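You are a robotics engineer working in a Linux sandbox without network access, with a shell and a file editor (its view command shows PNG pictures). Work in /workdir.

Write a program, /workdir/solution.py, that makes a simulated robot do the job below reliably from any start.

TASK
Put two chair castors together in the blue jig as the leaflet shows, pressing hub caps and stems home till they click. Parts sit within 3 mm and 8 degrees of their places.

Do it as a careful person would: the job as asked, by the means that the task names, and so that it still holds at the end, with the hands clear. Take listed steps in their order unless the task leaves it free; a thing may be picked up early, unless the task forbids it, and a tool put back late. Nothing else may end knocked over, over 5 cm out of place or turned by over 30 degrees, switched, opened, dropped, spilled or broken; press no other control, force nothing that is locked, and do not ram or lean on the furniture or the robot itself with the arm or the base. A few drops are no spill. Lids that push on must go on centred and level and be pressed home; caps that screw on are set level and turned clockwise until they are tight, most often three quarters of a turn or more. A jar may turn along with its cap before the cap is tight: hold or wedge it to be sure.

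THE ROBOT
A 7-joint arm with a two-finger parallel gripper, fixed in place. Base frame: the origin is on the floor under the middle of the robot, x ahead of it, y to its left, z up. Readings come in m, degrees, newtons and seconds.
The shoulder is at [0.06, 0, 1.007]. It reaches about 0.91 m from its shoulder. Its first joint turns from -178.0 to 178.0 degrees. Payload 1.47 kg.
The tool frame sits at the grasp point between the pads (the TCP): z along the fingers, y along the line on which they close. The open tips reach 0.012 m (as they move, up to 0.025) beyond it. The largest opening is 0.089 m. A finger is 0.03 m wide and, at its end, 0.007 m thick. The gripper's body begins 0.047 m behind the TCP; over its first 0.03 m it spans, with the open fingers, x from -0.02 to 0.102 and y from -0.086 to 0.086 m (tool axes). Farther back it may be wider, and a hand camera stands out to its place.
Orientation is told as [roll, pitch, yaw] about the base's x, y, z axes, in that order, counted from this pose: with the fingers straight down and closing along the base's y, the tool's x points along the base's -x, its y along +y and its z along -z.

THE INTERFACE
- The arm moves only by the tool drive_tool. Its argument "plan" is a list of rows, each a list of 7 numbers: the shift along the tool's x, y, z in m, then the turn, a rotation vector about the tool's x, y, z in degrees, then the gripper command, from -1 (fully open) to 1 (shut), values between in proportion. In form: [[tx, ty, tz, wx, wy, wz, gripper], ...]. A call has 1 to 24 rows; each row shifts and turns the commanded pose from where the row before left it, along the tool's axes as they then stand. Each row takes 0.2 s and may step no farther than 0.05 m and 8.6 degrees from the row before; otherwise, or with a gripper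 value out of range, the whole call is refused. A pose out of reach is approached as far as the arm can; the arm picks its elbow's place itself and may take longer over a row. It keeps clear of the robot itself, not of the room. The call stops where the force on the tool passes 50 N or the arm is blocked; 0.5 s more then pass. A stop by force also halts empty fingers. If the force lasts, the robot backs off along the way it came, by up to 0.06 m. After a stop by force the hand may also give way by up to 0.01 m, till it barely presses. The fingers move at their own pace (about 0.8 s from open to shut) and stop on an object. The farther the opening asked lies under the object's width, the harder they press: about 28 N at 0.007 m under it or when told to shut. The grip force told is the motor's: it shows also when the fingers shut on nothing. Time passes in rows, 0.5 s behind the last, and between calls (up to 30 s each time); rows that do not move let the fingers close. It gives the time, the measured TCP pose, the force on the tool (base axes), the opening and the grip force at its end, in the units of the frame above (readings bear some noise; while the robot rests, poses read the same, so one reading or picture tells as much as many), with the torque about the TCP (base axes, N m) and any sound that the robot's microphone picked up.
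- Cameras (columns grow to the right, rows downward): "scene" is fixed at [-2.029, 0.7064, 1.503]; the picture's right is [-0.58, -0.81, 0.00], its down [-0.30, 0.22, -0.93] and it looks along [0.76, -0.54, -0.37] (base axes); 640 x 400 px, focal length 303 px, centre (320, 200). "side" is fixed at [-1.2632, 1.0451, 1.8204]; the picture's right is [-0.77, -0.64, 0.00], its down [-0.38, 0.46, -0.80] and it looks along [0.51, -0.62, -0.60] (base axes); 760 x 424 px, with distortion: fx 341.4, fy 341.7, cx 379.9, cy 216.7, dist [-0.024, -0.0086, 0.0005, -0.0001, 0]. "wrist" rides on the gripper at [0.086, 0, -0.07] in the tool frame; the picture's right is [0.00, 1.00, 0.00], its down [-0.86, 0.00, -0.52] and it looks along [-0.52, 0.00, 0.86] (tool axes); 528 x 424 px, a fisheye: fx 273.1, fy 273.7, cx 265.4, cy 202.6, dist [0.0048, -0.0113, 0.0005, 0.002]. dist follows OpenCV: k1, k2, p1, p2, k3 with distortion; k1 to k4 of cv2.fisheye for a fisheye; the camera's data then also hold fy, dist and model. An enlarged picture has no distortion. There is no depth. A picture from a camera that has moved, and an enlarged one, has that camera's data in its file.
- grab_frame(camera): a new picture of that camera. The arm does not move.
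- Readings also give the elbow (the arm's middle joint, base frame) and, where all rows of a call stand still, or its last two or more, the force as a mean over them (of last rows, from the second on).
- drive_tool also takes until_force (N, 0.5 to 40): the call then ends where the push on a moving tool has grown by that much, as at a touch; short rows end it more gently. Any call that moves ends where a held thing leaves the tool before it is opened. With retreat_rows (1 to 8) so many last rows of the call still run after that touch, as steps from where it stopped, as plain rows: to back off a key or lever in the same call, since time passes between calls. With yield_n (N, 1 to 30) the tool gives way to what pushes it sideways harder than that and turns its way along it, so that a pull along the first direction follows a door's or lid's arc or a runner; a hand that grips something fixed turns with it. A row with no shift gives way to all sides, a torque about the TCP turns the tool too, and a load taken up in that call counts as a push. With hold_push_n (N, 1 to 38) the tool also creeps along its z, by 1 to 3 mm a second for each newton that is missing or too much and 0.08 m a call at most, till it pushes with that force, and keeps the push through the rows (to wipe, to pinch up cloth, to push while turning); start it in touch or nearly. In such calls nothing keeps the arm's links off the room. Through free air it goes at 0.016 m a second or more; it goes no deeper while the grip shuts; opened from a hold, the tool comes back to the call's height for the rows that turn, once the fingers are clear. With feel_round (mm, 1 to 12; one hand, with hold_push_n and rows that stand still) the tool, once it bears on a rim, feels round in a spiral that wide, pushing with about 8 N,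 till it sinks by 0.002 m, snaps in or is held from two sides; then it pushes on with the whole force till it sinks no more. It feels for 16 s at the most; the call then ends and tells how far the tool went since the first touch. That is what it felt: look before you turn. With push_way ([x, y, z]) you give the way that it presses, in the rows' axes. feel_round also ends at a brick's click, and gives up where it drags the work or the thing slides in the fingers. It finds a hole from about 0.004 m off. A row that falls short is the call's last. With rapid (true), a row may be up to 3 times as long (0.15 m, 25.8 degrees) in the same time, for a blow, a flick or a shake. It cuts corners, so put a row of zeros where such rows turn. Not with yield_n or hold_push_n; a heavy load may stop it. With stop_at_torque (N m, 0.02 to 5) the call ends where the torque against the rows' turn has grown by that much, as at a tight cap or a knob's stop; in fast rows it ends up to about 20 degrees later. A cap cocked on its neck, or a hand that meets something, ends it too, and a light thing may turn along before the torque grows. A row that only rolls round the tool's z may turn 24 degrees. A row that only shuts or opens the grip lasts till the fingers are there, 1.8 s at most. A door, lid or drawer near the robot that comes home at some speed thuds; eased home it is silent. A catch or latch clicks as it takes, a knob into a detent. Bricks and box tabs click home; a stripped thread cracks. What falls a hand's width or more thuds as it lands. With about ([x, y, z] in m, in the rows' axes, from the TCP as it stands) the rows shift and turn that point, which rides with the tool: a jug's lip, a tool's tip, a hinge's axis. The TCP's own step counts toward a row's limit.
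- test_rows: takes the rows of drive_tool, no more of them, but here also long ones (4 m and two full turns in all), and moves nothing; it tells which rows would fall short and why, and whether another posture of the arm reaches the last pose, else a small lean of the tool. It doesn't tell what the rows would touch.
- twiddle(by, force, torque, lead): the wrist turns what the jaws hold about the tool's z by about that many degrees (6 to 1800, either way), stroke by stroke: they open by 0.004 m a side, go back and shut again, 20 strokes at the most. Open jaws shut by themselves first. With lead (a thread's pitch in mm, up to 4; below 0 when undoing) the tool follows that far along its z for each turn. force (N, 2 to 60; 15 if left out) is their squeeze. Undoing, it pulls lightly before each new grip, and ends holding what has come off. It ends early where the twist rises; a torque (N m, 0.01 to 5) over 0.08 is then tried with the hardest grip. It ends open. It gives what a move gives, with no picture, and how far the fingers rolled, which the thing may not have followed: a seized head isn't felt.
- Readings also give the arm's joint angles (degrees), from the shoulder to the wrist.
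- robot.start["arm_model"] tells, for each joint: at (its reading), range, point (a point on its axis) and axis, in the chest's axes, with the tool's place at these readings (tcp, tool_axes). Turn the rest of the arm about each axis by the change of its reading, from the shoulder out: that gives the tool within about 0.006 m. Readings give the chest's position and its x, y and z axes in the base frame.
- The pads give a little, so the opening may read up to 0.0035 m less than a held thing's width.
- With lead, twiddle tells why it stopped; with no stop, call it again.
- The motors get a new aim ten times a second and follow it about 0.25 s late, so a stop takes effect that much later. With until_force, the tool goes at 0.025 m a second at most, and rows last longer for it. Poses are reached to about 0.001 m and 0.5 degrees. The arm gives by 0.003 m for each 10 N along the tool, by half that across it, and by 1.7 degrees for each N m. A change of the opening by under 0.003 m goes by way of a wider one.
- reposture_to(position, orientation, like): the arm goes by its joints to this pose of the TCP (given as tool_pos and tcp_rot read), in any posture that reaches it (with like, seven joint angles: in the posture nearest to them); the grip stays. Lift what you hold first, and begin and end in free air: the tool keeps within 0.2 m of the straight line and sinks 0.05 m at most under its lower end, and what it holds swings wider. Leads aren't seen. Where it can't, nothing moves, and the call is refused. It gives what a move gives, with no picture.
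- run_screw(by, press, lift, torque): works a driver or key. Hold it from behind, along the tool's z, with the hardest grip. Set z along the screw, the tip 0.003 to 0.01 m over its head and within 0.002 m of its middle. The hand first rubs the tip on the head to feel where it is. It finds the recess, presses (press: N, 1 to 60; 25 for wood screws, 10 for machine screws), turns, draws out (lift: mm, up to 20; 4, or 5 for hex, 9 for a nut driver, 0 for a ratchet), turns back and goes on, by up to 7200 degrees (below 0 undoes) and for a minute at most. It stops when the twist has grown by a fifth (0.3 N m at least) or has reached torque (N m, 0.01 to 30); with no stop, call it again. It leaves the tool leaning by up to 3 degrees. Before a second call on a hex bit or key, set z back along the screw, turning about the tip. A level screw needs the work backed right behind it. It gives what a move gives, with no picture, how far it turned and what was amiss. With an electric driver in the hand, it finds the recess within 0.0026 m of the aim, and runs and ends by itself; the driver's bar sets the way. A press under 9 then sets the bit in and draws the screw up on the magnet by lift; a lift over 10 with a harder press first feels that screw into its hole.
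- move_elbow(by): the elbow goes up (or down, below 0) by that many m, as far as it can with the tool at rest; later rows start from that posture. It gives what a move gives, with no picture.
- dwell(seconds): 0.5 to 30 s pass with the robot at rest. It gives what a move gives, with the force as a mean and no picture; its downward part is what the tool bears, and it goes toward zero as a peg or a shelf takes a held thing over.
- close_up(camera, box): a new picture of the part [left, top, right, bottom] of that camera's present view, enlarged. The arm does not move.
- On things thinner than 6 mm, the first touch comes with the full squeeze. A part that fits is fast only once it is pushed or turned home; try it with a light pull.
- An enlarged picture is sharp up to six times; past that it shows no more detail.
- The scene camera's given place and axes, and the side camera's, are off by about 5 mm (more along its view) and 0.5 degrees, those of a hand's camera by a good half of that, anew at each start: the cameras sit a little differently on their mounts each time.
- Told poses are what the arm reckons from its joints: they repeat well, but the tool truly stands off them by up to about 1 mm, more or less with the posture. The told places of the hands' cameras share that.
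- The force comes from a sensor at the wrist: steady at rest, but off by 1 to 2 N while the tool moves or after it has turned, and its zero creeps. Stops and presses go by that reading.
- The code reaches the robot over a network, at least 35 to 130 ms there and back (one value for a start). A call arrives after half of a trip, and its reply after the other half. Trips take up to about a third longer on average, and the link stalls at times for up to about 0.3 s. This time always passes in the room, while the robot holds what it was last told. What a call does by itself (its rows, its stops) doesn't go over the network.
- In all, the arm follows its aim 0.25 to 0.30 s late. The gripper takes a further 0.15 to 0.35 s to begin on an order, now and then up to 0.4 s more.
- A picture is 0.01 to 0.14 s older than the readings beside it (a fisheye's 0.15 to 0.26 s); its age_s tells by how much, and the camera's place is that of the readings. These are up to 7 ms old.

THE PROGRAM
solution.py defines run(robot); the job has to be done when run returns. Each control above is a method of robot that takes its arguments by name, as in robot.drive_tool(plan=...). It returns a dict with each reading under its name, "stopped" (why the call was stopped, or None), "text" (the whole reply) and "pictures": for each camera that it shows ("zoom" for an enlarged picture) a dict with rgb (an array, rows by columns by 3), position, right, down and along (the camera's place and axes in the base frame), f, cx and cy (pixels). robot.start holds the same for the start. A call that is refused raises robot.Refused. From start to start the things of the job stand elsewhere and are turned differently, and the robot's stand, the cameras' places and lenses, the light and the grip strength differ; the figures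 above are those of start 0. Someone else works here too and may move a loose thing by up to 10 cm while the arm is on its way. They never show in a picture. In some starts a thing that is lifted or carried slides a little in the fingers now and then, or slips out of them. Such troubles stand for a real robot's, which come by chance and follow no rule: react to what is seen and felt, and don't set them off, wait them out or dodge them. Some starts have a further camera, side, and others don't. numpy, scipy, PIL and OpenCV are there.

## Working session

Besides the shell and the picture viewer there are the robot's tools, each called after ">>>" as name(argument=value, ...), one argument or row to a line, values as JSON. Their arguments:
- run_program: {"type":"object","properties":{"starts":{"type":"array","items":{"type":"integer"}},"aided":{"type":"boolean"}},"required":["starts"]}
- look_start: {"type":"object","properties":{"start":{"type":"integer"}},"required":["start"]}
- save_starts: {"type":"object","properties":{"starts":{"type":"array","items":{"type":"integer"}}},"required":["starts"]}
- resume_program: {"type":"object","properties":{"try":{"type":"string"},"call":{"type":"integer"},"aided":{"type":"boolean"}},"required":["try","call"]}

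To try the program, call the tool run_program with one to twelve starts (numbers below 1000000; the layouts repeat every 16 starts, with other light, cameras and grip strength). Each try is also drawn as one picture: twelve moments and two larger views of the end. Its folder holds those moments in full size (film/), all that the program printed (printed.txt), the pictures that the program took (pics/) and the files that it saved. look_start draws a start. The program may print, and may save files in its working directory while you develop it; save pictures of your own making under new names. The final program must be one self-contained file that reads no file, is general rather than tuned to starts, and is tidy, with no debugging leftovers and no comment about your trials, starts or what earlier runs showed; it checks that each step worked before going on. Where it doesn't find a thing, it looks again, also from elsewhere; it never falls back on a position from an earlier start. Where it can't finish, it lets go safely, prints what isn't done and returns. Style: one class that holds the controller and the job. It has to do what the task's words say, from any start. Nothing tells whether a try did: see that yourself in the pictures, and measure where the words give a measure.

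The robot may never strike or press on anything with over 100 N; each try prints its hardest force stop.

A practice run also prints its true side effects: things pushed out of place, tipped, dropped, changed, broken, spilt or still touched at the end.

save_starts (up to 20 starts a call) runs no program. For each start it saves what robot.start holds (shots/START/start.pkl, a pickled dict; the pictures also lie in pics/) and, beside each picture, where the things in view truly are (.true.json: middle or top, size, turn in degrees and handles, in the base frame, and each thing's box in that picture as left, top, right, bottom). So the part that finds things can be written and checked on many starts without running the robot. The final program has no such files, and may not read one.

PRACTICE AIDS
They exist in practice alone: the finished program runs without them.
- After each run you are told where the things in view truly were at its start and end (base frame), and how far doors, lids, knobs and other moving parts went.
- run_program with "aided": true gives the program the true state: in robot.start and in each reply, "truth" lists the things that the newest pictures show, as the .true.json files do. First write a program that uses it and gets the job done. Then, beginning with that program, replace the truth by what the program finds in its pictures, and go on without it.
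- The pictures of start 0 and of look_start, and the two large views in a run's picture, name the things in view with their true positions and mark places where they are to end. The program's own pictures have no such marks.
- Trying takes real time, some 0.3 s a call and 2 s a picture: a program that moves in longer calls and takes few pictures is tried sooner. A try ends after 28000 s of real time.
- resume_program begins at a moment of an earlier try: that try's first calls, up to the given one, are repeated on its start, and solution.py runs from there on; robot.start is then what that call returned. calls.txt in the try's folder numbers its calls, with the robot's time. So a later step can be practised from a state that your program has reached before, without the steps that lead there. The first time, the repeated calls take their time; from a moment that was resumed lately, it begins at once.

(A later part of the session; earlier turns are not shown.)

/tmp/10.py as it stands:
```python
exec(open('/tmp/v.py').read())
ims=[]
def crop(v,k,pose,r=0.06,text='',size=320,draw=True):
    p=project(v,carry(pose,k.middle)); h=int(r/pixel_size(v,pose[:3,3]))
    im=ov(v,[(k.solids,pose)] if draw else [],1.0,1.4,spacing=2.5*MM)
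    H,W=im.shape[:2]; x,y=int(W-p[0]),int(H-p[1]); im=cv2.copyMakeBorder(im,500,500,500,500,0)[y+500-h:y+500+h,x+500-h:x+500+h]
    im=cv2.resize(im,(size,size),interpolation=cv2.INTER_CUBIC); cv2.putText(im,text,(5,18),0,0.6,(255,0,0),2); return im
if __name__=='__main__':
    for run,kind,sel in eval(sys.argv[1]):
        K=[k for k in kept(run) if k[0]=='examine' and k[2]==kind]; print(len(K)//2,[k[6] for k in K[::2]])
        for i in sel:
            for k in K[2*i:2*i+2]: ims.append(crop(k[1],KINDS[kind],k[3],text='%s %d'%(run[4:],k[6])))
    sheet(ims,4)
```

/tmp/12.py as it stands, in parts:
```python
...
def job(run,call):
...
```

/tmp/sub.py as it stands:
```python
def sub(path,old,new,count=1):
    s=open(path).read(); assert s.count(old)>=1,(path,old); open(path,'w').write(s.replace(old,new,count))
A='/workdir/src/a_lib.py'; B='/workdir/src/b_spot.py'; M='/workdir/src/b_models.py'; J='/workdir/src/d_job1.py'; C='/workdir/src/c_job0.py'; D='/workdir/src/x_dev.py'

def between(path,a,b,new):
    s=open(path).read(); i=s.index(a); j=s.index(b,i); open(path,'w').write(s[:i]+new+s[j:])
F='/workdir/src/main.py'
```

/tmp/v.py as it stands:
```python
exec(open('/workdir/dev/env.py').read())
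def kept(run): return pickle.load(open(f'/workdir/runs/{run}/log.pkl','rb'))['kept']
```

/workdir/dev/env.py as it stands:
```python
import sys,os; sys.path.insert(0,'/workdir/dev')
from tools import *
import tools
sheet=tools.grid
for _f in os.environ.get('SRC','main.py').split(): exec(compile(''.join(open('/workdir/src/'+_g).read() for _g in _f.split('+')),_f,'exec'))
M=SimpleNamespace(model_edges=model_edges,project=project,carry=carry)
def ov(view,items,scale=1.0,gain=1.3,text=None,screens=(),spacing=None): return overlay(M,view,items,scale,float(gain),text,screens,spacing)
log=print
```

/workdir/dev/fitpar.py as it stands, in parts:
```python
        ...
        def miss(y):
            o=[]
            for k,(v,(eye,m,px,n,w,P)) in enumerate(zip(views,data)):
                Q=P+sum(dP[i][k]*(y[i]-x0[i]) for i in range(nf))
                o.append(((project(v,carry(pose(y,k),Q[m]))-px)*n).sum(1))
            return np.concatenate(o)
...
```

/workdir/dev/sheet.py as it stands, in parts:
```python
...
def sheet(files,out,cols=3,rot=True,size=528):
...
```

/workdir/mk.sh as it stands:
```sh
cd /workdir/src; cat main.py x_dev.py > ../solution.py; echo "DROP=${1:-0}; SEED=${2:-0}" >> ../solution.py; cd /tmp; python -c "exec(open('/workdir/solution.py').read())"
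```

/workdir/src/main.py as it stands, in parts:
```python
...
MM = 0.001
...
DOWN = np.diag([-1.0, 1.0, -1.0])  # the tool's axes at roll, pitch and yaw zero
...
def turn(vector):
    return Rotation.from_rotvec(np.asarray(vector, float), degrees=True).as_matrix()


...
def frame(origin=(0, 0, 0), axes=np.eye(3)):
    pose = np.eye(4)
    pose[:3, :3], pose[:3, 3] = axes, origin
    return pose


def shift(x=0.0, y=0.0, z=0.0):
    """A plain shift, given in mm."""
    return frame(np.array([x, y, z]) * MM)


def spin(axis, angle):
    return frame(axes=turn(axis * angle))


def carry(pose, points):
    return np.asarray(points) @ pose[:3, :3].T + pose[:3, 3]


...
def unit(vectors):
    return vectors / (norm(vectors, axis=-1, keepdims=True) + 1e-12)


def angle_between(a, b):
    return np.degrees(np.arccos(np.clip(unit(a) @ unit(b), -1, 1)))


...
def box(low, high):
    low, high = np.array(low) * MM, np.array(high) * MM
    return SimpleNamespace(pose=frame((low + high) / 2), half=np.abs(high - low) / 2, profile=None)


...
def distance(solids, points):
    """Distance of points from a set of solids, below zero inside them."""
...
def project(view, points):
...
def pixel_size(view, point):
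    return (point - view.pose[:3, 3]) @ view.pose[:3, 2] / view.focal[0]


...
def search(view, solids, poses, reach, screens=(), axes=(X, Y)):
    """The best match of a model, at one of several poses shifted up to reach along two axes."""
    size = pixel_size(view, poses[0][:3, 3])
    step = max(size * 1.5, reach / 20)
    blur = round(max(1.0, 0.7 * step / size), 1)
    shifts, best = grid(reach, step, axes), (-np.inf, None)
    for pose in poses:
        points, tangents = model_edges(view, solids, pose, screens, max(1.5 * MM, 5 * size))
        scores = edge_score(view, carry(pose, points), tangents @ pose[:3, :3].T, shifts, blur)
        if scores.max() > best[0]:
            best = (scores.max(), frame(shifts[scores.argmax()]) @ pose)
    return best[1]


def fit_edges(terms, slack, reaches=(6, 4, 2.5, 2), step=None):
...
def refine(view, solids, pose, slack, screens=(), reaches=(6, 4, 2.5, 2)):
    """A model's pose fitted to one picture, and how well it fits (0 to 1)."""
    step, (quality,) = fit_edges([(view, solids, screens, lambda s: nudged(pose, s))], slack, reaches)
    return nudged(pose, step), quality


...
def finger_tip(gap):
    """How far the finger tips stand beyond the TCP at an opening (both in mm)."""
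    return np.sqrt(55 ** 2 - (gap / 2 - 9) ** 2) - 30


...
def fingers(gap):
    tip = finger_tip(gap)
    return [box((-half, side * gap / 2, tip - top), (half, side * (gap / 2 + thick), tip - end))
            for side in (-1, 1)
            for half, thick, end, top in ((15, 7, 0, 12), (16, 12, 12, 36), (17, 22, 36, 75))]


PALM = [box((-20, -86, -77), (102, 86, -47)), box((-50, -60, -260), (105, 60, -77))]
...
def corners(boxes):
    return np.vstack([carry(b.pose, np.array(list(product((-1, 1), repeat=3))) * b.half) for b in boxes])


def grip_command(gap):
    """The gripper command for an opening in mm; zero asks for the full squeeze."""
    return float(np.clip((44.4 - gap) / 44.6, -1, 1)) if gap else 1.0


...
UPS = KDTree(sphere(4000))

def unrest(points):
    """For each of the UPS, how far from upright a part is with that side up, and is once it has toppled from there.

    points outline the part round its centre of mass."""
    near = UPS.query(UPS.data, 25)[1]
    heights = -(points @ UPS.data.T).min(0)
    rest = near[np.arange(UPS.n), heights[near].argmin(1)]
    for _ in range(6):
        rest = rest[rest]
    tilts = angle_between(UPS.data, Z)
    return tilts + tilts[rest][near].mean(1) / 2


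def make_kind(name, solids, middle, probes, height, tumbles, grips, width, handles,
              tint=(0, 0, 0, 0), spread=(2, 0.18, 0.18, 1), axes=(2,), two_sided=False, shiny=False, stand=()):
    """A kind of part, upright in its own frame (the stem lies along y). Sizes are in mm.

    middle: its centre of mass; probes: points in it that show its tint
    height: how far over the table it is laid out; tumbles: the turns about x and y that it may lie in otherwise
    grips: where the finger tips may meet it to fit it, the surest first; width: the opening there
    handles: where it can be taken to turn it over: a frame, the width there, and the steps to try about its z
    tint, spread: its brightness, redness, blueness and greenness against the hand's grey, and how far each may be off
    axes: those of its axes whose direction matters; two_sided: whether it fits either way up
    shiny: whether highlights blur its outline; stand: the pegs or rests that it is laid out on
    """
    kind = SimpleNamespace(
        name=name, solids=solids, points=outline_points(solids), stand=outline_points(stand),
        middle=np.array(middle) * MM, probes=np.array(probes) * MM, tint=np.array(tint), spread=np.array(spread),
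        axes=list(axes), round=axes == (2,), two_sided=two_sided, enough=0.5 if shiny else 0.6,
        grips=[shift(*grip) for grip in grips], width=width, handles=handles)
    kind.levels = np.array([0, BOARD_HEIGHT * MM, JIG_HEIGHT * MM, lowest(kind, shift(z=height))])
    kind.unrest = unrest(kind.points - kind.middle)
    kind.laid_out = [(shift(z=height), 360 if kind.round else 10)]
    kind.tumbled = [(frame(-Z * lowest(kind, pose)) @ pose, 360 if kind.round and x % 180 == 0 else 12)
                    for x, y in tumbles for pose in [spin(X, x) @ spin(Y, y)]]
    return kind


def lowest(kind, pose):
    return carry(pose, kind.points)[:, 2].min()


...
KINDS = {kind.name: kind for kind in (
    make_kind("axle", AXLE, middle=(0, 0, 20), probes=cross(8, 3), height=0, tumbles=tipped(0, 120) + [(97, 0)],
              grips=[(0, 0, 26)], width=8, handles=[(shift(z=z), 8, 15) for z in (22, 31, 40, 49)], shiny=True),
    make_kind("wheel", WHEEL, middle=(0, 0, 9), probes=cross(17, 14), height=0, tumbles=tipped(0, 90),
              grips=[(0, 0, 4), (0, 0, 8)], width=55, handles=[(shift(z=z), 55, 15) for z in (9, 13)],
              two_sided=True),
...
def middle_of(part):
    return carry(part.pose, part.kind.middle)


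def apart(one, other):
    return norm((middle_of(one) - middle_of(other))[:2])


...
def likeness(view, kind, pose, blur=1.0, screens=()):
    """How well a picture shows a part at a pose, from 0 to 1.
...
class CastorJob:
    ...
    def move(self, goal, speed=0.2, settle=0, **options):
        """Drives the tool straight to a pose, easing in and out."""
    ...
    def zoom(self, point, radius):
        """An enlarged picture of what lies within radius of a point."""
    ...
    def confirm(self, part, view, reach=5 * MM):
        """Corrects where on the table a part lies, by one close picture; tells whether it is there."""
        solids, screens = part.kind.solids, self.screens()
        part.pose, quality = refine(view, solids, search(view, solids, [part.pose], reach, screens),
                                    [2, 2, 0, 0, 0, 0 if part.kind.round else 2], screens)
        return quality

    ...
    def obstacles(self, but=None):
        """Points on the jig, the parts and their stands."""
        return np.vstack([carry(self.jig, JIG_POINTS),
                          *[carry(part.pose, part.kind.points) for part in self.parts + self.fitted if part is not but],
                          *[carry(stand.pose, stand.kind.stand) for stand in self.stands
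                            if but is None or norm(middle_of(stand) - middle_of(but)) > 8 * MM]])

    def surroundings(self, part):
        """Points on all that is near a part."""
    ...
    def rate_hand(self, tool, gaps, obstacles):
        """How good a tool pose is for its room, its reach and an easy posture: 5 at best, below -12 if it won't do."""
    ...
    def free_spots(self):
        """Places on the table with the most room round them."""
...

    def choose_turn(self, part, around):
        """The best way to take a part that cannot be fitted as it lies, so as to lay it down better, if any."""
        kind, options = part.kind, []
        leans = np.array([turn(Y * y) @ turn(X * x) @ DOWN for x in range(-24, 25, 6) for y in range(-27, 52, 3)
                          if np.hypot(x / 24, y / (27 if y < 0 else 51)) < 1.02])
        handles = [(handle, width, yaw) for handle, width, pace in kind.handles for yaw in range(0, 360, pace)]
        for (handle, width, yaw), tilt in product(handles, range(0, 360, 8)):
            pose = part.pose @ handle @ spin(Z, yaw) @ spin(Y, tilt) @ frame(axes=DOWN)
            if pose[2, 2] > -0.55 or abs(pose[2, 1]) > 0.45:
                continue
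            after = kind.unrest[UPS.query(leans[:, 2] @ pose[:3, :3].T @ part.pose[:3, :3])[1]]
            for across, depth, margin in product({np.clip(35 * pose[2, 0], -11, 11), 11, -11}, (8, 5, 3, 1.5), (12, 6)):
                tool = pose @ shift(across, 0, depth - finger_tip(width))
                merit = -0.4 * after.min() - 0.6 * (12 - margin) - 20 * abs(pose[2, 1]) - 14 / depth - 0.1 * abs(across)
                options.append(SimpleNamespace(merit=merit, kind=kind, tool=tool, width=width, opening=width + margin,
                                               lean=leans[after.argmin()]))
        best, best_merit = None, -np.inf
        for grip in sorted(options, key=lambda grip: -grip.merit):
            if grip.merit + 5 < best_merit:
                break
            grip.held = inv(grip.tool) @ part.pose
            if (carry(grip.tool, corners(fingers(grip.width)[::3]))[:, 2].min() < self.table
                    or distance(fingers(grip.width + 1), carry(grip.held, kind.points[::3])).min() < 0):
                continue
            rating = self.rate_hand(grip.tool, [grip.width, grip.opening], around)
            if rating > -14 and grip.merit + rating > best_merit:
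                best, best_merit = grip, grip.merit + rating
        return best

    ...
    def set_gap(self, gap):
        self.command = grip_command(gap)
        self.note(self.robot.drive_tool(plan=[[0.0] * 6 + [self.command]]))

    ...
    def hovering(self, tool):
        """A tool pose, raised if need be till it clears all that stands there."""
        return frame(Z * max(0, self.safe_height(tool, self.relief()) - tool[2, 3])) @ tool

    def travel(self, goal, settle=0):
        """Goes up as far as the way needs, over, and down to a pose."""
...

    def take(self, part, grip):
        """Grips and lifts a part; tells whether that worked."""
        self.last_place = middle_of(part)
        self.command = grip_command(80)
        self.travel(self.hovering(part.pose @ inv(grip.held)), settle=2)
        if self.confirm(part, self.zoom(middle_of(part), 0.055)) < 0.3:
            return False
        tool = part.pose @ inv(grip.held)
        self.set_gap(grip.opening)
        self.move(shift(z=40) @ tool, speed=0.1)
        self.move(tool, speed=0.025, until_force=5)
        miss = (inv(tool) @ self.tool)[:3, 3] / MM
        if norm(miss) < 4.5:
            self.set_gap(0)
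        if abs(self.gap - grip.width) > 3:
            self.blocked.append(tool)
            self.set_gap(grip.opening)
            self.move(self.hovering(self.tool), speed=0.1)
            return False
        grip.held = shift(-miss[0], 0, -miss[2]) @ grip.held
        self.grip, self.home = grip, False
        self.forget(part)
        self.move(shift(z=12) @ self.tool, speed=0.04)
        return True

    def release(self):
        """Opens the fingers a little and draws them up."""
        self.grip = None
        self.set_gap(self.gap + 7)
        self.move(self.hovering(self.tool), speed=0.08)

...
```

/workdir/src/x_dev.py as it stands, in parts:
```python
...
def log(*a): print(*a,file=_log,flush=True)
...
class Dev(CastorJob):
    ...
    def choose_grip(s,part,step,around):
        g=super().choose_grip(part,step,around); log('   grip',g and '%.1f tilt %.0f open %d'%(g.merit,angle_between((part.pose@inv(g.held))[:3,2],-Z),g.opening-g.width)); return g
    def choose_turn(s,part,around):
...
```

View /tmp/a.png

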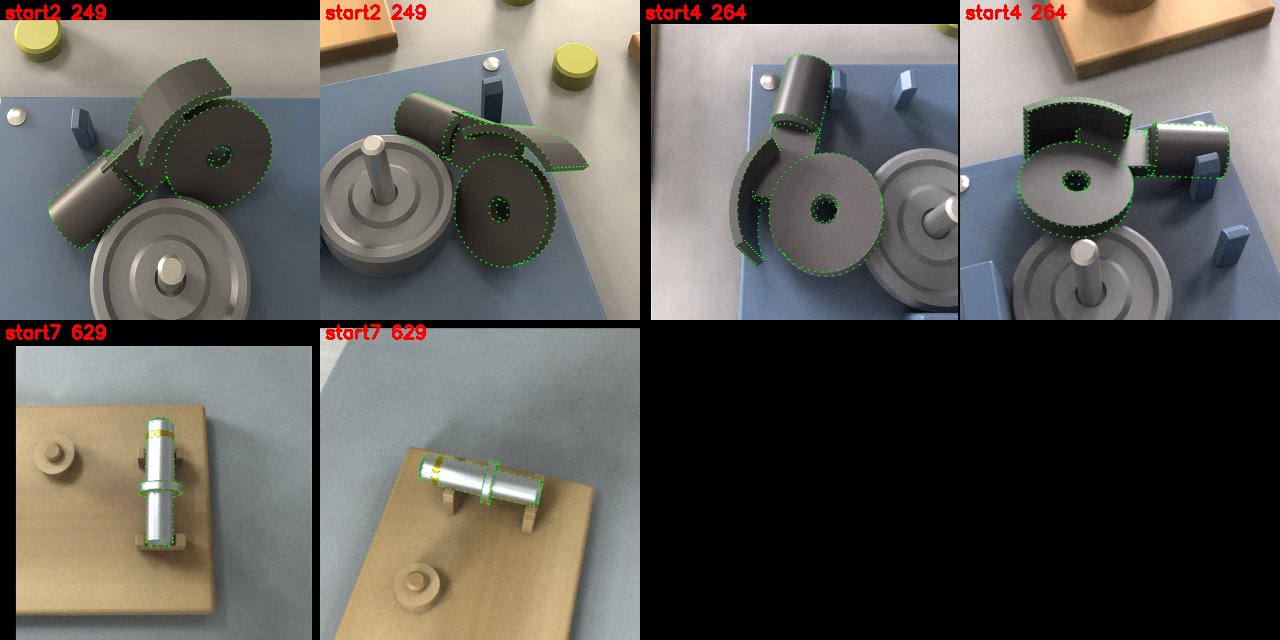

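```bash
cd /workdir && ls shots/7 shots/7/pics 2>/dev/null | head -20; python - <<'E'
import glob,json,re,numpy as np
for s in range(16):
    th=[]
    for n in (s,s+16,s+32):
        for f in glob.glob(f'/workdir/shots/{n}/**/*.true.json',recursive=True):
            d=json.load(open(f)); th+= d if isinstance(d,list) else d.get('things',[])
    if s==0: print(th[0])
    b=[t for t in th if 'parts board' in t['name']]; st={tuple(t['middle']) for t in th if 'stem' in t['name']}
    if not b: print(s,'no board'); continue
    b=b[0]; a=np.radians([v for k,v in b.items() if 'turn' in k][0]); R=np.array([[np.cos(a),np.sin(a)],[-np.sin(a),np.cos(a)]])
    print(s,np.degrees(a),[np.round(R@(np.array(m[:2])-b['middle'][:2])*1000,1).tolist() for m in st])
E
```

```text
shots/7:
pics
start.pkl

shots/7/pics:
000_scene.json
000_scene.png
000_scene.true.json
000_side.json
000_side.png
000_side.true.json
000_wrist.json
000_wrist.png
000_wrist.true.json
{'name': 'castor axle', 'centre': [0.088, 0.564, 0.759], 'size': [0.022, 0.022, 0.058], 'yaw': -103.0, 'tilt': 0, 'foot_top_z': [0.73, 0.788], 'box': [347, 125, 367, 146]}Traceback (most recent call last):
  File "<stdin>", line 8, in <module>
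KeyError: 'middle'
```

```bash
cd /workdir && python - <<'E'
import glob,json,re,numpy as np
for s in range(16):
    th=[]
    for n in (s,s+16,s+32):
        for f in glob.glob(f'/workdir/shots/{n}/**/*.true.json',recursive=True):
            d=json.load(open(f)); th+= d if isinstance(d,list) else d.get('things',[])
    b=[t for t in th if 'parts board' in t['name']]; st={tuple(t['centre']) for t in th if 'stem' in t['name']}
    if not b: print(s,'no board'); continue
    b=b[0]; a=np.radians(b['yaw']); R=np.array([[np.cos(a),np.sin(a)],[-np.sin(a),np.cos(a)]])
    print(s,b['yaw'],b['size'],[np.round(R@(np.array(m[:2])-b['centre'][:2])*1000,1).tolist() for m in st])
E
cat > /tmp/17.py <<'E'
exec(open('/tmp/10.py').read().split("if __name__")[0])
k=KINDS['stem']
for run in ['024_start7','023_start103','023_start111','023_start98']:
    K=[q for q in kept(run) if q[0]=='confirm' and q[2]=='stem']
    for q in (K[0],K[-2]):
        v,pose=q[1],q[3]
        im=ov(v,[(k.solids,pose),([box((-9,-22,-1),(9,-13,0))],pose)],1.0,1.3,spacing=1.5*MM)
        p=project(v,carry(pose,k.middle)); h=int(0.03/pixel_size(v,pose[:3,3])); H,W=im.shape[:2]; x,y=int(W-p[0]),int(H-p[1])
        ims.append(cv2.resize(im[y-h:y+h,x-h:x+h],(320,320),interpolation=cv2.INTER_CUBIC))
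sheet(ims,4)
E
python /tmp/17.py
```

```text
0 -42.0 [0.25, 0.08, 0.027] [[-105.5, 0.6], [104.8, 0.2]]
1 -45.0 [0.25, 0.08, 0.027] [[104.7, -0.0], [-105.4, 0.7]]
2 -42.0 [0.25, 0.08, 0.027] [[-104.8, -0.2], [104.8, 0.2]]
3 -45.0 [0.25, 0.08, 0.027] [[-105.4, -0.7], [104.7, -0.0]]
4 no board
5 -45.0 [0.25, 0.08, 0.027] [[-104.7, 0.0], [106.1, -0.0]]
6 -45.0 [0.25, 0.08, 0.027] [[105.4, -0.7], [-104.7, 0.0]]
7 -45.0 [0.25, 0.08, 0.027] [[-105.4, 0.7], [105.4, 0.7]]
8 -45.0 [0.25, 0.08, 0.027] [[-105.4, 0.7], [105.4, 0.7]]
9 -45.0 [0.25, 0.08, 0.027] [[105.4, 0.7], [-104.7, 0.0]]
10 -45.0 [0.25, 0.08, 0.027] [[-104.7, 0.0], [104.7, -0.0]]
11 -46.0 [0.25, 0.08, 0.027] [[104.7, 0.4], [-106.1, -0.4]]
12 -46.0 [0.25, 0.08, 0.027] [[105.4, -0.3], [-104.7, -0.4]]
13 -45.0 [0.25, 0.08, 0.027] [[105.4, -0.7], [-105.4, -0.7]]
14 no board
15 -45.0 [0.25, 0.08, 0.027] [[105.4, -0.7], [-104.7, 0.0]]
```

View /tmp/a.png

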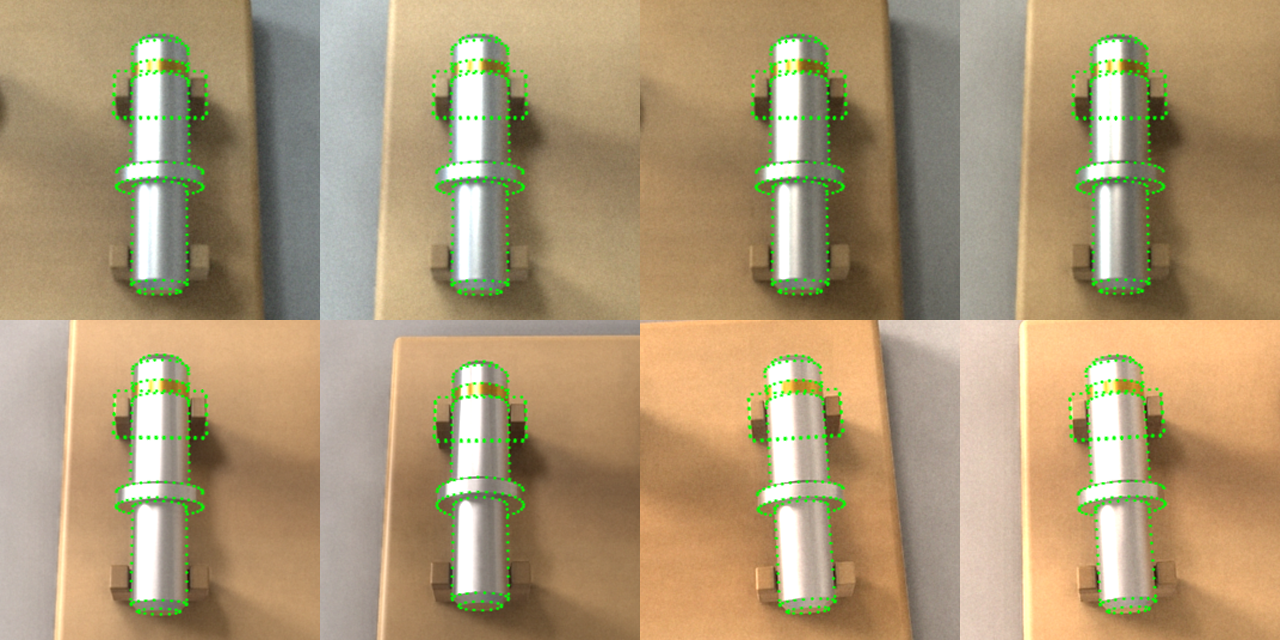

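```bash
cd /workdir && python - <<'E'
import glob,re
for f in sorted(glob.glob('runs/0[012][0-9]_start*/log.txt')):
    if int(f[5:8])<9: continue
    t=open(f).read(); 
    bl=re.split(r'\n(?=\S)',t); out=[]
    for b in bl:
        if b.startswith('stem'):
            tk=re.findall(r'take (\w+) gap (\S+)',b); h=re.findall(r'hold \[(.*?)\] \[(.*?)\]',b)
            if tk: out.append(('ok ' if tk[0][0]=='True' else 'FAIL ')+tk[0][1]+(' ['+' '.join(h[0][0].split())+']' if h else ''))
    if out: print(f[5:-8],'; '.join(out))
E
```

```text
021_start11 ok 10.7 [-0.6 0.5 1.2]
021_start2 ok 10.8; ok 10.8 [0.2 -0.4 -0.4]
021_start7 ok 10.8 [-0.7 0.5 2.5]
021_start9 ok 10.4; ok 10.9 [-0.5 0.2 1.5]; ok 10.9 [-0.5 0.5 2.]
023_start103 ok 10.8 [-1. -0.1 1.1]; ok 10.8 [-0.6 -0. 0.8]
023_start107 ok 10.9 [-0. -0.2 0.5]; ok 10.9 [-0.8 0.3 1.]
023_start111 ok 10.4 [0.7 0.1 0.3]; ok 10.4 [-0.2 0.2 0.6]
023_start98 ok 10.9 [-0.9 0.4 1.2]; ok 10.9 [-0.5 0.3 0.7]
024_start11 ok 10.7; ok 10.5 [0.6 -0. -2.]; ok 10.7 [-0.8 0.4 1.1]
024_start2 ok 10.8; ok 10.8 [-0.4 0.5 0.5]
024_start4 ok 10.8 [-0.9 0.2 1.4]; ok 10.8 [-0.7 -0.2 1.1]
024_start7 FAIL 22.8; FAIL 23.6; ok 10.8; FAIL 22.8; ok 10.8 [-0.7 -0.1 0.9]; ok 10.8 [-0.4 0.2 0.7]
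```

```bash
cd /workdir && grep -c '' runs/014_start7/log.txt; grep -B1 -A8 '^stem' runs/014_start7/log.txt | head -24 | cut -c1-140; for r in runs/01[0-9]_start* runs/00[789]_start*; do [ -f $r/log.txt ] && echo -n "$(basename $r):$(grep -c 'take False\|blocked\|missed' $r/log.txt) "; done
```

```text
184
   inspect [-0.5  1.   0.8] 0.2 q 0.85
stem 1 t=690
  call 443
   confirm stem [ 104.5 -159.5   12. ] q 0.65
   grip 10.0 (0, -90, 0, 12, -90)
   confirm stem [ 104.3 -159.7   12. ] q 0.67
   take: miss [ 0.4  0.8 -0.4] gap 10.8 [0.0, 0.1, 0.0]
   hold [-0.2 -0.4  0.1] [ 0.  -0.  -0.4] q 0.49 gap 10.8
   hold [-0.7 -0.   1. ] [ 0.  -0.5 -0.2] q 0.35 gap 10.8
   insert: left 0.2 of 18.0 [-0.2, -0.2, -0.6] False False
--
   inspect [ 0.2  1.1 -0.5] 0.7 q 0.62
stem 1 t=727
  call 469
   confirm stem [-105.7 -159.4   12. ] q 0.64
   grip 10.0 (0, -90, 0, 12, -90)
   confirm stem [-105.6 -159.6   12. ] q 0.70
   take: miss [ 0.4  0.1 -0.9] gap 10.8 [0.2, -0.1, 0.0]
   hold [-0.3 -0.3  0.4] [ 0.  -0.5 -0.6] q 0.69 gap 10.8
   hold [-1.6 -0.1  1.9] [ 0.  -0.3 -0.2] q 0.35 gap 10.8
   insert: left 0.3 of 18.0 [-0.5, 0.3, 0.1] False False
013_start0:0 013_start1:0 013_start2:0 013_start3:0 013_start4:0 013_start5:0 013_start6:0 013_start7:0 014_start0:0 014_start1:0 014_start15:0 014_start3:0 014_start5:0 014_start7:0 015_start2:0 015_start4:0 015_start8:0 015_start9:0 016_start10:0 016_start2:0 016_start4:0 016_start9:0 019_start2:0 
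```

```bash
cd /workdir && awk '$1>=265 && $1<=272 || $1>=283 && $1<=287 || $1>=329 && $1<=337' runs/024_start4/spy.txt | sed 's/J \[.*\]//' | cut -c1-200; cat /tmp/12.py
```

```text
265 drive_tool 17 {} t 515.9 [0.4104, 0.3682, 0.8902] [-13.6, 10.1, -149.3] F [-0.2, 1.0, 0.4] gap 0.0797    
266 drive_tool 6 {} t 517.7 [0.4092, 0.3683, 0.848] [-14.3, 10.4, -149.3] F [0.0, 1.0, 0.6] gap 0.0797    
268 drive_tool 1 {} t 519.4 [0.4094, 0.3683, 0.8481] [-14.3, 10.4, -149.3] F [-0.3, 1.2, 0.3] gap 0.0648    
269 drive_tool 4 {} t 520.9 [0.4098, 0.3683, 0.8231] [-13.8, 9.8, -149.3] F [-0.3, 0.8, 0.6] gap 0.0648    
270 drive_tool 11 {'until_force': 5} t 523.1 [0.4085, 0.368, 0.8004] [-13.9, 9.7, -149.2] F [0.2, -0.1, 1.0] gap 0.0648    stopped in row 8: the force on the tool changed by as much as was aske
271 drive_tool 1 {} t 524.0 [0.4088, 0.368, 0.8006] [-13.8, 9.8, -149.2] F [-0.4, -0.4, 0.4] gap 0.0648    
272 drive_tool 5 {} t 525.6 [0.4086, 0.3675, 0.8476] [-13.8, 9.8, -149.3] F [0.1, 0.1, -0.3] gap 0.0648    
284 drive_tool 1 {} t 585.4 [0.4105, 0.3681, 0.8488] [-14.1, 10.0, -149.2] F [0.0, -0.1, 0.0] gap 0.0648    
285 drive_tool 4 {} t 586.9 [0.4105, 0.3693, 0.8248] [-14.1, 9.9, -149.2] F [0.0, 0.0, 0.2] gap 0.0648    
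286 drive_tool 11 {'until_force': 5} t 589.3 [0.4105, 0.3688, 0.7998] [-14.3, 10.1, -149.1] F [0.2, -0.4, 0.9] gap 0.0648    stopped in row 9: the force on the tool changed by as much as was aske
287 drive_tool 1 {} t 590.2 [0.4102, 0.369, 0.7999] [-14.2, 10.1, -149.1] F [0.0, 0.2, 0.2] gap 0.0648    
329 drive_tool 21 {} t 779.3 [0.4062, 0.3662, 0.8884] [-16.9, 35.6, -156.5] F [0.6, 0.7, 0.3] gap 0.0797    
330 drive_tool 3 {} t 780.8 [0.4079, 0.3651, 0.8493] [-16.4, 36.1, -156.6] F [0.4, 0.8, 0.1] gap 0.0797    
332 drive_tool 1 {} t 782.5 [0.4079, 0.3651, 0.8492] [-16.4, 36.1, -156.6] F [0.4, 0.8, 0.1] gap 0.0648    
333 drive_tool 4 {} t 783.9 [0.4065, 0.3656, 0.8266] [-16.9, 35.8, -156.5] F [0.8, 1.0, 0.3] gap 0.0648    
334 drive_tool 10 {'until_force': 5} t 786.6 [0.4065, 0.3655, 0.788] [-16.9, 35.8, -156.5] F [-0.1, 0.0, 0.1] gap 0.0644    
335 drive_tool 1 {} t 788.4 [0.407, 0.3643, 0.79] [-17.0, 35.9, -156.5] F [0.5, -2.2, 3.3] gap 0.0512    
336 drive_tool 4 {} t 789.9 [0.4102, 0.3616, 0.7987] [-16.5, 36.0, -156.5] F [5.4, -6.0, 1.6] gap 0.0056    stopped in row 4: the held thing left the tool; the commanded pose is 
337 dwell 0 {} t 791.5 [0.4104, 0.3613, 0.7988] [-16.4, 36.1, -156.2] F [5.4, -5.1, 1.4] gap 0.0056    
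exec(open('/tmp/v.py').read())
import glob
def job(run,call):
    d=pickle.load(open(f'/workdir/runs/{run}/log.pkl','rb')); st=[s for s in d['states'] if s[0]<=call][-1]
    j=CastorJob(SimpleNamespace(start=pickle.load(open('/workdir/shots/%d/start.pkl'%(int(run.split('start')[1])%16),'rb'))))
    n,j.jig,j.mount,j.grey,parts,fitted=st; j.table=j.jig[2,3]-0.016; j.yaw=heading(j.jig[:3,0])-90
    P=lambda L:[SimpleNamespace(kind=KINDS[x[0]],pose=x[1],merit=1,done=True) for x in L]
    j.parts=P(parts); j.steps=P(fitted); j.stands=P(d['states'][0][4])
    looks=[k[1] for k in d['kept'] if k[0]=='look'][:8]
    j.clutter=np.vstack([np.empty((0,3))]+[off_colour(v,j.table,j.grey) for v in looks])
    sp=carry(inv(j.jig),[*carry(j.jig,corners(JIG[:1])),*map(middle_of,j.stands)]); j.area=np.array([sp.min(0)[:2],sp.max(0)[:2]])
    return j,d
if __name__=='__main__':
  k=KINDS['body']
  near=UPS.query(UPS.data,25)[1]; h=-((k.points-k.middle)@UPS.data.T).min(0); rest=near[np.arange(UPS.n),h[near].argmin(1)]
  for _ in range(6): rest=rest[rest]
  for r in np.unique(rest): print('rest',UPS.data[r]*10,'tilt %.0f h %.1f share %.2f'%(angle_between(UPS.data[r],Z),h[r]/MM,np.mean(rest==r)))
  for run,calls in (('021_start2',[291]),('021_start11',[273,303]),('021_start7',[565]),('021_start9',[120,150])):
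    for call in calls:
        j,d=job(run,call); E=[x for x in d['kept'] if x[0]=='examine']; e=min(E[::2],key=lambda x:abs(x[6]-call)); k=KINDS[e[2]]
        part=SimpleNamespace(kind=k,pose=e[3]); j.parts=[p for p in j.parts if apart(p,part)>0.01]; j.overview=e[1]; t=time.time()
        g=j.choose_turn(part,j.surroundings(part))
        if g is None: print(run,k.name,'None'); continue
        up=g.lean[2]@g.held[:3,:3]
        print(run,k.name,'tilt %.0f'%angle_between(e[3][:3,2],Z),'merit %.1f'%g.merit,'w',g.width,g.opening,'hand %.0f bend %.0f'%(angle_between(g.tool[:3,2],-Z),j.wrist_bend(g.tool)),'up',up*10,'raw %.0f unrest %.0f'%(angle_between(up,Z),k.unrest[UPS.query(up)[1]]),'lean %.0f'%angle_between(g.lean[:,2],-Z),'%.1fs'%(time.time()-t))
```

```bash
cd /workdir && cat > /tmp/18.py <<'E'
exec(open('/tmp/12.py').read().split("if __name__")[0])
run,call=sys.argv[1],int(sys.argv[2])
j,d=job(run,call); E=[x for x in d['kept'] if x[0]=='examine']; e=min(E[::2],key=lambda x:abs(x[6]-call)); k=KINDS[e[2]]
part=SimpleNamespace(kind=k,pose=e[3]); j.parts=[p for p in j.parts if apart(p,part)>0.01]; j.overview=e[1]; j.gap=88
around=j.surroundings(part); R=[]
print('axes',carry(inv(j.jig),part.pose[:3,3])/MM,(inv(j.jig)@part.pose)[:3,:3].T.round(2))
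for hi,(handle,width,pace) in enumerate(k.handles):
  for yaw,tilt in product(range(0,360,pace),range(0,360,8)):
    pose=part.pose@handle@spin(Z,yaw)@spin(Y,tilt)@frame(axes=DOWN)
    if pose[2,2]>-0.55 or abs(pose[2,1])>0.75: continue
    for across,depth,margin in product({np.clip(35*pose[2,0],-11,11),11,-11},(8,5,3,1.5),(12,6)):
        tool=pose@shift(across,0,depth-finger_tip(width)); held=inv(tool)@part.pose
        own=distance(fingers(width+1),carry(held,k.points[::3])).min()/MM
        if own<0: continue
        near=carry(inv(tool),around); near=near[(np.abs(near)<[0.12,0.1,0.14]).all(1)]
        room=distance(PALM+fingers(width)+fingers(width+margin),near).min()/MM
        R.append((hi,round(abs(pose[2,1]),2),depth,margin,round(across),round(room,1),round(angle_between(tool[:3,2],-Z))))
for hi in range(len(k.handles)):
    for lim in (0.45,0.6,0.75):
        r=sorted([x for x in R if x[0]==hi and x[1]<=lim],key=lambda x:-x[5]); print(hi,lim,len(r),[tuple(map(float,x[1:])) for x in r[:2]])
E
time python /tmp/18.py 024_start2 283
```

```text
axes [ 30.06 -29.39  19.55] [[ 0.62 -0.43  0.66]
 [-0.75 -0.58  0.32]
 [ 0.24 -0.69 -0.68]]
0 0.45 956 [(0.26, 1.5, 12.0, -11.0, -2.4, 18.0), (0.26, 1.5, 6.0, -11.0, -2.4, 18.0)]
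0 0.6 1432 [(0.49, 3.0, 12.0, -11.0, -2.4, 39.0), (0.49, 1.5, 12.0, -11.0, -2.4, 39.0)]
0 0.75 1828 [(0.49, 3.0, 12.0, -11.0, -2.4, 39.0), (0.49, 1.5, 12.0, -11.0, -2.4, 39.0)]
1 0.45 1220 [(0.02, 8.0, 12.0, -11.0, -1.5, 1.0), (0.02, 8.0, 6.0, -11.0, -1.5, 1.0)]
1 0.6 1896 [(0.49, 1.5, 12.0, -11.0, -0.6, 30.0), (0.49, 1.5, 6.0, -11.0, -0.6, 30.0)]
1 0.75 2568 [(0.49, 1.5, 12.0, -11.0, -0.6, 30.0), (0.49, 1.5, 6.0, -11.0, -0.6, 30.0)]
2 0.45 104 [(0.32, 5.0, 6.0, -11.0, -6.0, 43.0), (0.32, 3.0, 6.0, -11.0, -6.0, 43.0)]
2 0.6 216 [(0.32, 5.0, 6.0, -11.0, -6.0, 43.0), (0.32, 3.0, 6.0, -11.0, -6.0, 43.0)]
2 0.75 312 [(0.61, 1.5, 6.0, -11.0, -5.2, 54.0), (0.69, 1.5, 6.0, -11.0, -5.4, 52.0)]
3 0.45 0 []
3 0.6 0 []
3 0.75 448 [(0.66, 1.5, 6.0, -11.0, -2.1, 49.0), (0.66, 1.5, 12.0, -11.0, -3.1, 49.0)]
4 0.45 0 []
4 0.6 0 []
4 0.75 0 []
5 0.45 0 []
5 0.6 0 []
5 0.75 36 [(0.66, 1.5, 12.0, 11.0, 0.8, 41.0), (0.66, 1.5, 6.0, 11.0, 0.8, 41.0)]
real	0m24.251s
user	0m24.529s
sys	0m0.100s
```

```bash
cd /workdir && python /tmp/10.py "[('024_start4','cap',[0,3,5,2])]" && python - <<'E'
exec(open('/tmp/v.py').read())
k=KINDS['cap']; np.set_printoptions(precision=2,suppress=True)
K=[q for q in kept('024_start4') if q[0]=='examine' and q[2]=='cap']
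for i in (0,3,5):
    for q in K[2*i:2*i+2]:
        v,pose=q[1],q[3]; flip=pose@frame(k.middle)@spin(X,180)@frame(-k.middle)
        print(i,'eye z %.2f'%unit(carry(inv(pose),v.pose[:3,3]))[2],[('%.2f %.2f'%(likeness(v,k,p,1.5),ql)) for g in (pose,flip) for p,ql in [refine(v,k.solids,g,[.5,.5,0,0,0,0],(),(3,2))]])
E
```

```text
6 [715, 743, 774, 805, 834, 863]
0 eye z 0.05 ['0.90 0.92', '0.59 0.50']
0 eye z 0.52 ['0.86 0.91', '0.09 0.18']
3 eye z -0.01 ['0.91 0.86', '0.59 0.58']
3 eye z -0.47 ['0.92 0.71', '0.01 0.14']
5 eye z -0.02 ['0.90 0.85', '0.59 0.57']
5 eye z -0.47 ['0.91 0.71', '0.02 0.11']
```

View /tmp/a.png

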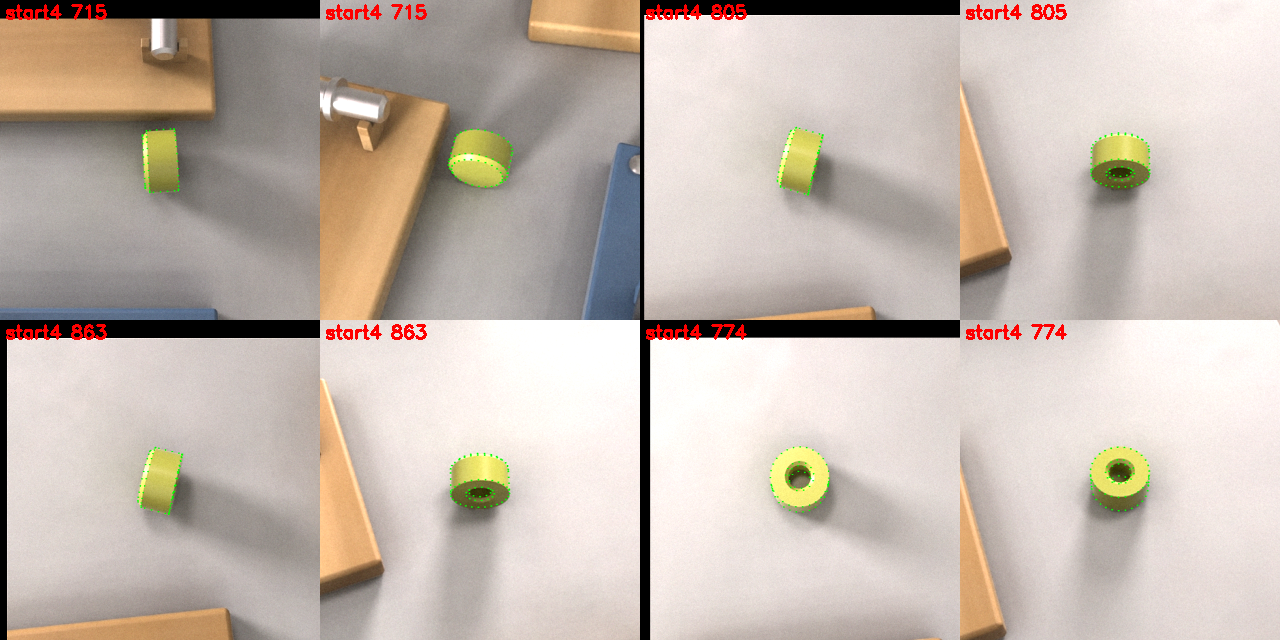

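```bash
cd /workdir && python - <<'E'
exec(open('/tmp/sub.py').read())
between(F,"def unrest(points):","    rest = near[",'''def unrest(heights):
    """For each of the UPS, how far from upright a part is with that side up, and is once it has toppled from there.

    heights tells for each how high the part's centre of mass then stands."""
    near = UPS.query(UPS.data, 25)[1]
''')
sub(F,"""    kind.unrest = unrest(kind.points - kind.middle)
""","""    kind.heights = ((kind.middle - kind.points) @ UPS.data.T).max(0)
    kind.unrest = unrest(kind.heights)
""")
between(F,"    def choose_turn(self, part, around):","        best, best_merit = None",'''    def choose_turn(self, part, around):
        """The best way to take a part that cannot be fitted as it lies, so as to lay it down better, if any."""
        kind, options = part.kind, []
        leans = np.array([turn(Y * y) @ turn(X * x) @ DOWN for x in range(-24, 25, 6) for y in range(-27, 52, 3)
                          if np.hypot(x / 24, y / (27 if y < 0 else 51)) < 1.02])
        handles = [(handle, width, yaw) for handle, width, pace in kind.handles for yaw in range(0, 360, pace)]
        for (handle, width, yaw), tilt in product(handles, range(0, 360, 8)):
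            pose = part.pose @ handle @ spin(Z, yaw) @ spin(Y, tilt) @ frame(axes=DOWN)
            if pose[2, 2] > -0.55 or abs(pose[2, 1]) > 0.7:
                continue
            hand, ups = corners(PALM + fingers(width)), UPS.query(leans[:, 2] @ pose[:3, :3].T @ part.pose[:3, :3])[1]
            for across, depth in product((-11, -7, -3, 0, 3, 7, 11), (8, 5, 3, 1.5)):
                tool = pose @ shift(across, 0, depth - finger_tip(width))
                held = inv(tool) @ part.pose
                if carry(tool, hand)[:, 2].min() < self.table:
                    continue
                falls = ((carry(held, kind.middle) - hand) @ leans[:, 2].T).max(0) - kind.heights[ups]
                costs = 0.4 * kind.unrest[ups] + np.maximum(falls / MM - 2, 0)
                merit = -costs.min() - 20 * abs(pose[2, 1]) - 14 / depth - 0.1 * abs(across)
                options += [SimpleNamespace(merit=merit - 0.6 * (12 - margin), kind=kind, held=held, width=width,
                                            opening=width + margin, lean=leans[costs.argmin()]) for margin in (12, 6)]
''')
between(F,"            grip.held = inv(grip.tool) @ part.pose","        return best\n\n    # ------------------------------------------------------------ handling",'''            if distance(fingers(grip.width + 1), carry(grip.held, kind.points[::3])).min() < 0:
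                continue
            rating = self.rate_hand(part.pose @ inv(grip.held), [grip.width, grip.opening], around)
            if rating > -60 and grip.merit + rating > best_merit:
                best, best_merit = grip, grip.merit + rating
''')
between(F,"    def take(self, part, grip):","        if abs(self.gap - grip.width) > 3:",'''    def above(self, tool):
        """A clear pose from which the fingers come down to a tool pose within their own planes."""
        up = Z - tool[2, 1] * tool[:3, 1]
        return self.hovering(frame(up / up[2] * (self.hovering(tool) - tool)[2, 3]) @ tool)

    def take(self, part, grip):
        """Grips and lifts a part; tells whether that worked."""
        self.last_place = middle_of(part)
        self.command = grip_command(80)
        self.travel(self.above(part.pose @ inv(grip.held)), settle=2)
        if self.confirm(part, self.zoom(middle_of(part), 0.055)) < 0.3:
            return False
        tool = part.pose @ inv(grip.held)
        self.set_gap(grip.opening)
        self.move(frame(unit(self.above(tool)[:3, 3] - tool[:3, 3]) * 40 * MM) @ tool, speed=0.1)
        self.move(tool, speed=0.025, until_force=5)
        if norm((self.tool - tool)[:3, 3]) < 4.5 * MM:
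            self.set_gap(0)
            if part.kind.name == "stem" and self.gap > grip.width + 3:  # the fingers have caught its cradle
                self.set_gap(grip.opening)
                self.move(frame(-part.pose[:3, 1] * 1.6 * MM) @ self.tool, speed=0.01)
                self.set_gap(0)
''')
sub(F,"""            self.move(self.hovering(self.tool), speed=0.1)
            return False
        grip.held = shift(-miss[0], 0, -miss[2]) @ grip.held
""","""            self.move(self.above(self.tool), speed=0.1)
            return False
        grip.held = frame((inv(self.tool) @ tool)[:3, 3] * [1, 0, 1]) @ grip.held
""")
sub(F,"""        self.set_gap(self.gap + 7)
        self.move(self.hovering(self.tool), speed=0.08)""","""        self.set_gap(self.gap + 7)
        self.move(self.above(self.tool), speed=0.08)""")
sub(D,"angle_between(g.tool[:3,2],-Z)","angle_between((part.pose@inv(g.held))[:3,2],-Z)")
E
awk 'length>120' src/main.py; cat /tmp/13.py
```

```text
exec(open('/tmp/12.py').read().split("if __name__")[0])
j,d=job('021_start11',303); rng=np.random.default_rng(0); j.parts=[]
spots=j.free_spots()
for name,ups in (('body',[(2.95,-.09,-9.55),(-1,0.036,0),(8.6,5,0.5)]),('cap',[(0,0,-1),(1,0,0)]),('axle',[(1,0,-0.14)]),('wheel',[(1,0,0)])):
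  k=KINDS[name]
  for up in ups:
    out=[]
    for yaw in range(0,360,60):
        R=turn(Z*yaw)@Rotation.align_vectors([Z],[unit(np.array(up,float))])[0].as_matrix(); pose=frame(spots[0]-R@k.middle,R); pose=frame(Z*(j.table-lowest(k,pose)))@pose
        part=SimpleNamespace(kind=k,pose=pose); g=j.choose_turn(part,np.vstack([j.obstacles(),j.clutter]))
        if g is None: out.append('None'); continue
        u=g.lean[2]@g.held[:3,:3]
        out.append('w%d h%.0f b%.0f %s r%.0f u%.0f'%(g.width,angle_between(g.tool[:3,2],-Z),j.wrist_bend(g.tool),np.round(u*10).astype(int),angle_between(u,Z),k.unrest[UPS.query(u)[1]]))
    print(name,up,' | '.join(out))
```

```bash
cd /workdir && cat > /tmp/13.py <<'E'
exec(open('/tmp/12.py').read().split("if __name__")[0])
def tell(j,part,g,t):
    if g is None: return 'None'
    k=part.kind; u=g.lean[2]@g.held[:3,:3]; tool=part.pose@inv(g.held); L=frame(axes=g.lean)
    fall=(lowest(k,L@g.held)-carry(L,corners(PALM+fingers(g.width)))[:,2].min())/MM
    return 'w%d h%.0f roll%.0f r%.0f u%.0f f%.0f (%.0fs)'%(g.width,angle_between(tool[:3,2],-Z),np.degrees(np.arcsin(abs(tool[2,1]))),angle_between(u,Z),k.unrest[UPS.query(u)[1]],fall,time.time()-t)
for run,call in (('024_start2',283),('021_start2',291),('024_start4',715),('024_start4',805),('024_start4',774)):
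    j,d=job(run,call); E=[x for x in d['kept'] if x[0]=='examine']; e=min(E[::2],key=lambda x:abs(x[6]-call)); k=KINDS[e[2]]
    part=SimpleNamespace(kind=k,pose=e[3]); j.parts=[p for p in j.parts if apart(p,part)>0.01]; j.overview=e[1]; j.gap=88; t=time.time()
    print(run,k.name,tell(j,part,j.choose_turn(part,j.surroundings(part)),t))
j,d=job('021_start11',303); rng=np.random.default_rng(0); j.parts=[]
spots=j.free_spots()
for name,ups in (('body',[(2.95,-.09,-9.55),(-1,0.036,0),(8.6,5,0.5)]),('cap',[(0,0,-1),(1,0,0)]),('axle',[(1,0,-0.14)]),('wheel',[(1,0,0)])):
  k=KINDS[name]
  for up in ups:
    out=[]
    for yaw in range(0,360,90):
        R=turn(Z*yaw)@Rotation.align_vectors([Z],[unit(np.array(up,float))])[0].as_matrix(); pose=frame(spots[0]-R@k.middle,R); pose=frame(Z*(j.table-lowest(k,pose)))@pose
        part=SimpleNamespace(kind=k,pose=pose); t=time.time(); out.append(tell(j,part,j.choose_turn(part,np.vstack([j.obstacles(),j.clutter])),t))
    print(name,up,' | '.join(out))
E
time python /tmp/13.py
```

```text
024_start2 body w21 h30 roll29 r80 u99 f-10 (27s)
021_start2 body w42 h4 roll1 r0 u5 f-2 (4s)
024_start4 cap w22 h15 roll15 r61 u85 f-1 (6s)
024_start4 cap w22 h17 roll0 r21 u20 f3 (0s)
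024_start4 cap w22 h52 roll0 r101 u145 f3 (1s)
body (2.95, -0.09, -9.55) w42 h27 roll1 r85 u115 f1 (1s) | w42 h27 roll1 r85 u115 f1 (1s) | w42 h27 roll1 r85 u115 f1 (1s) | w42 h27 roll1 r85 u115 f1 (1s)
body (-1, 0.036, 0) w42 h34 roll2 r8 u12 f-1 (1s) | w42 h34 roll2 r8 u12 f-1 (1s) | w42 h26 roll2 r16 u20 f-5 (1s) | w42 h34 roll2 r8 u12 f-1 (1s)
body (8.6, 5, 0.5) w21 h11 roll10 r52 u57 f-4 (2s) | w21 h5 roll3 r66 u69 f2 (3s) | w21 h11 roll10 r52 u56 f-6 (2s) | w21 h11 roll10 r52 u57 f-4 (2s)
cap (0, 0, -1) w22 h52 roll0 r101 u144 f3 (1s) | w22 h52 roll0 r101 u144 f3 (1s) | w22 h52 roll0 r101 u145 f3 (1s) | w22 h52 roll0 r104 u148 f1 (2s)
cap (1, 0, 0) w22 h18 roll0 r21 u22 f3 (0s) | w22 h18 roll0 r21 u22 f3 (1s) | w22 h18 roll0 r21 u22 f3 (0s) | w22 h18 roll0 r21 u22 f3 (0s)
axle (1, 0, -0.14) w8 h50 roll0 r21 u29 f-8 (1s) | w8 h26 roll0 r21 u29 f-9 (1s) | w8 h26 roll0 r21 u29 f-9 (1s) | w8 h26 roll0 r21 u29 f-9 (1s)
wheel (1, 0, 0) w55 h26 roll0 r13 u13 f1 (2s) | w55 h26 roll0 r13 u13 f-2 (3s) | w55 h26 roll0 r13 u13 f-2 (2s) | w55 h26 roll0 r13 u13 f-2 (1s)
real	1m14.603s
user	1m14.287s
sys	0m0.372s
```

```bash
cd /workdir && bash mk.sh
```

```text
(no output)
```

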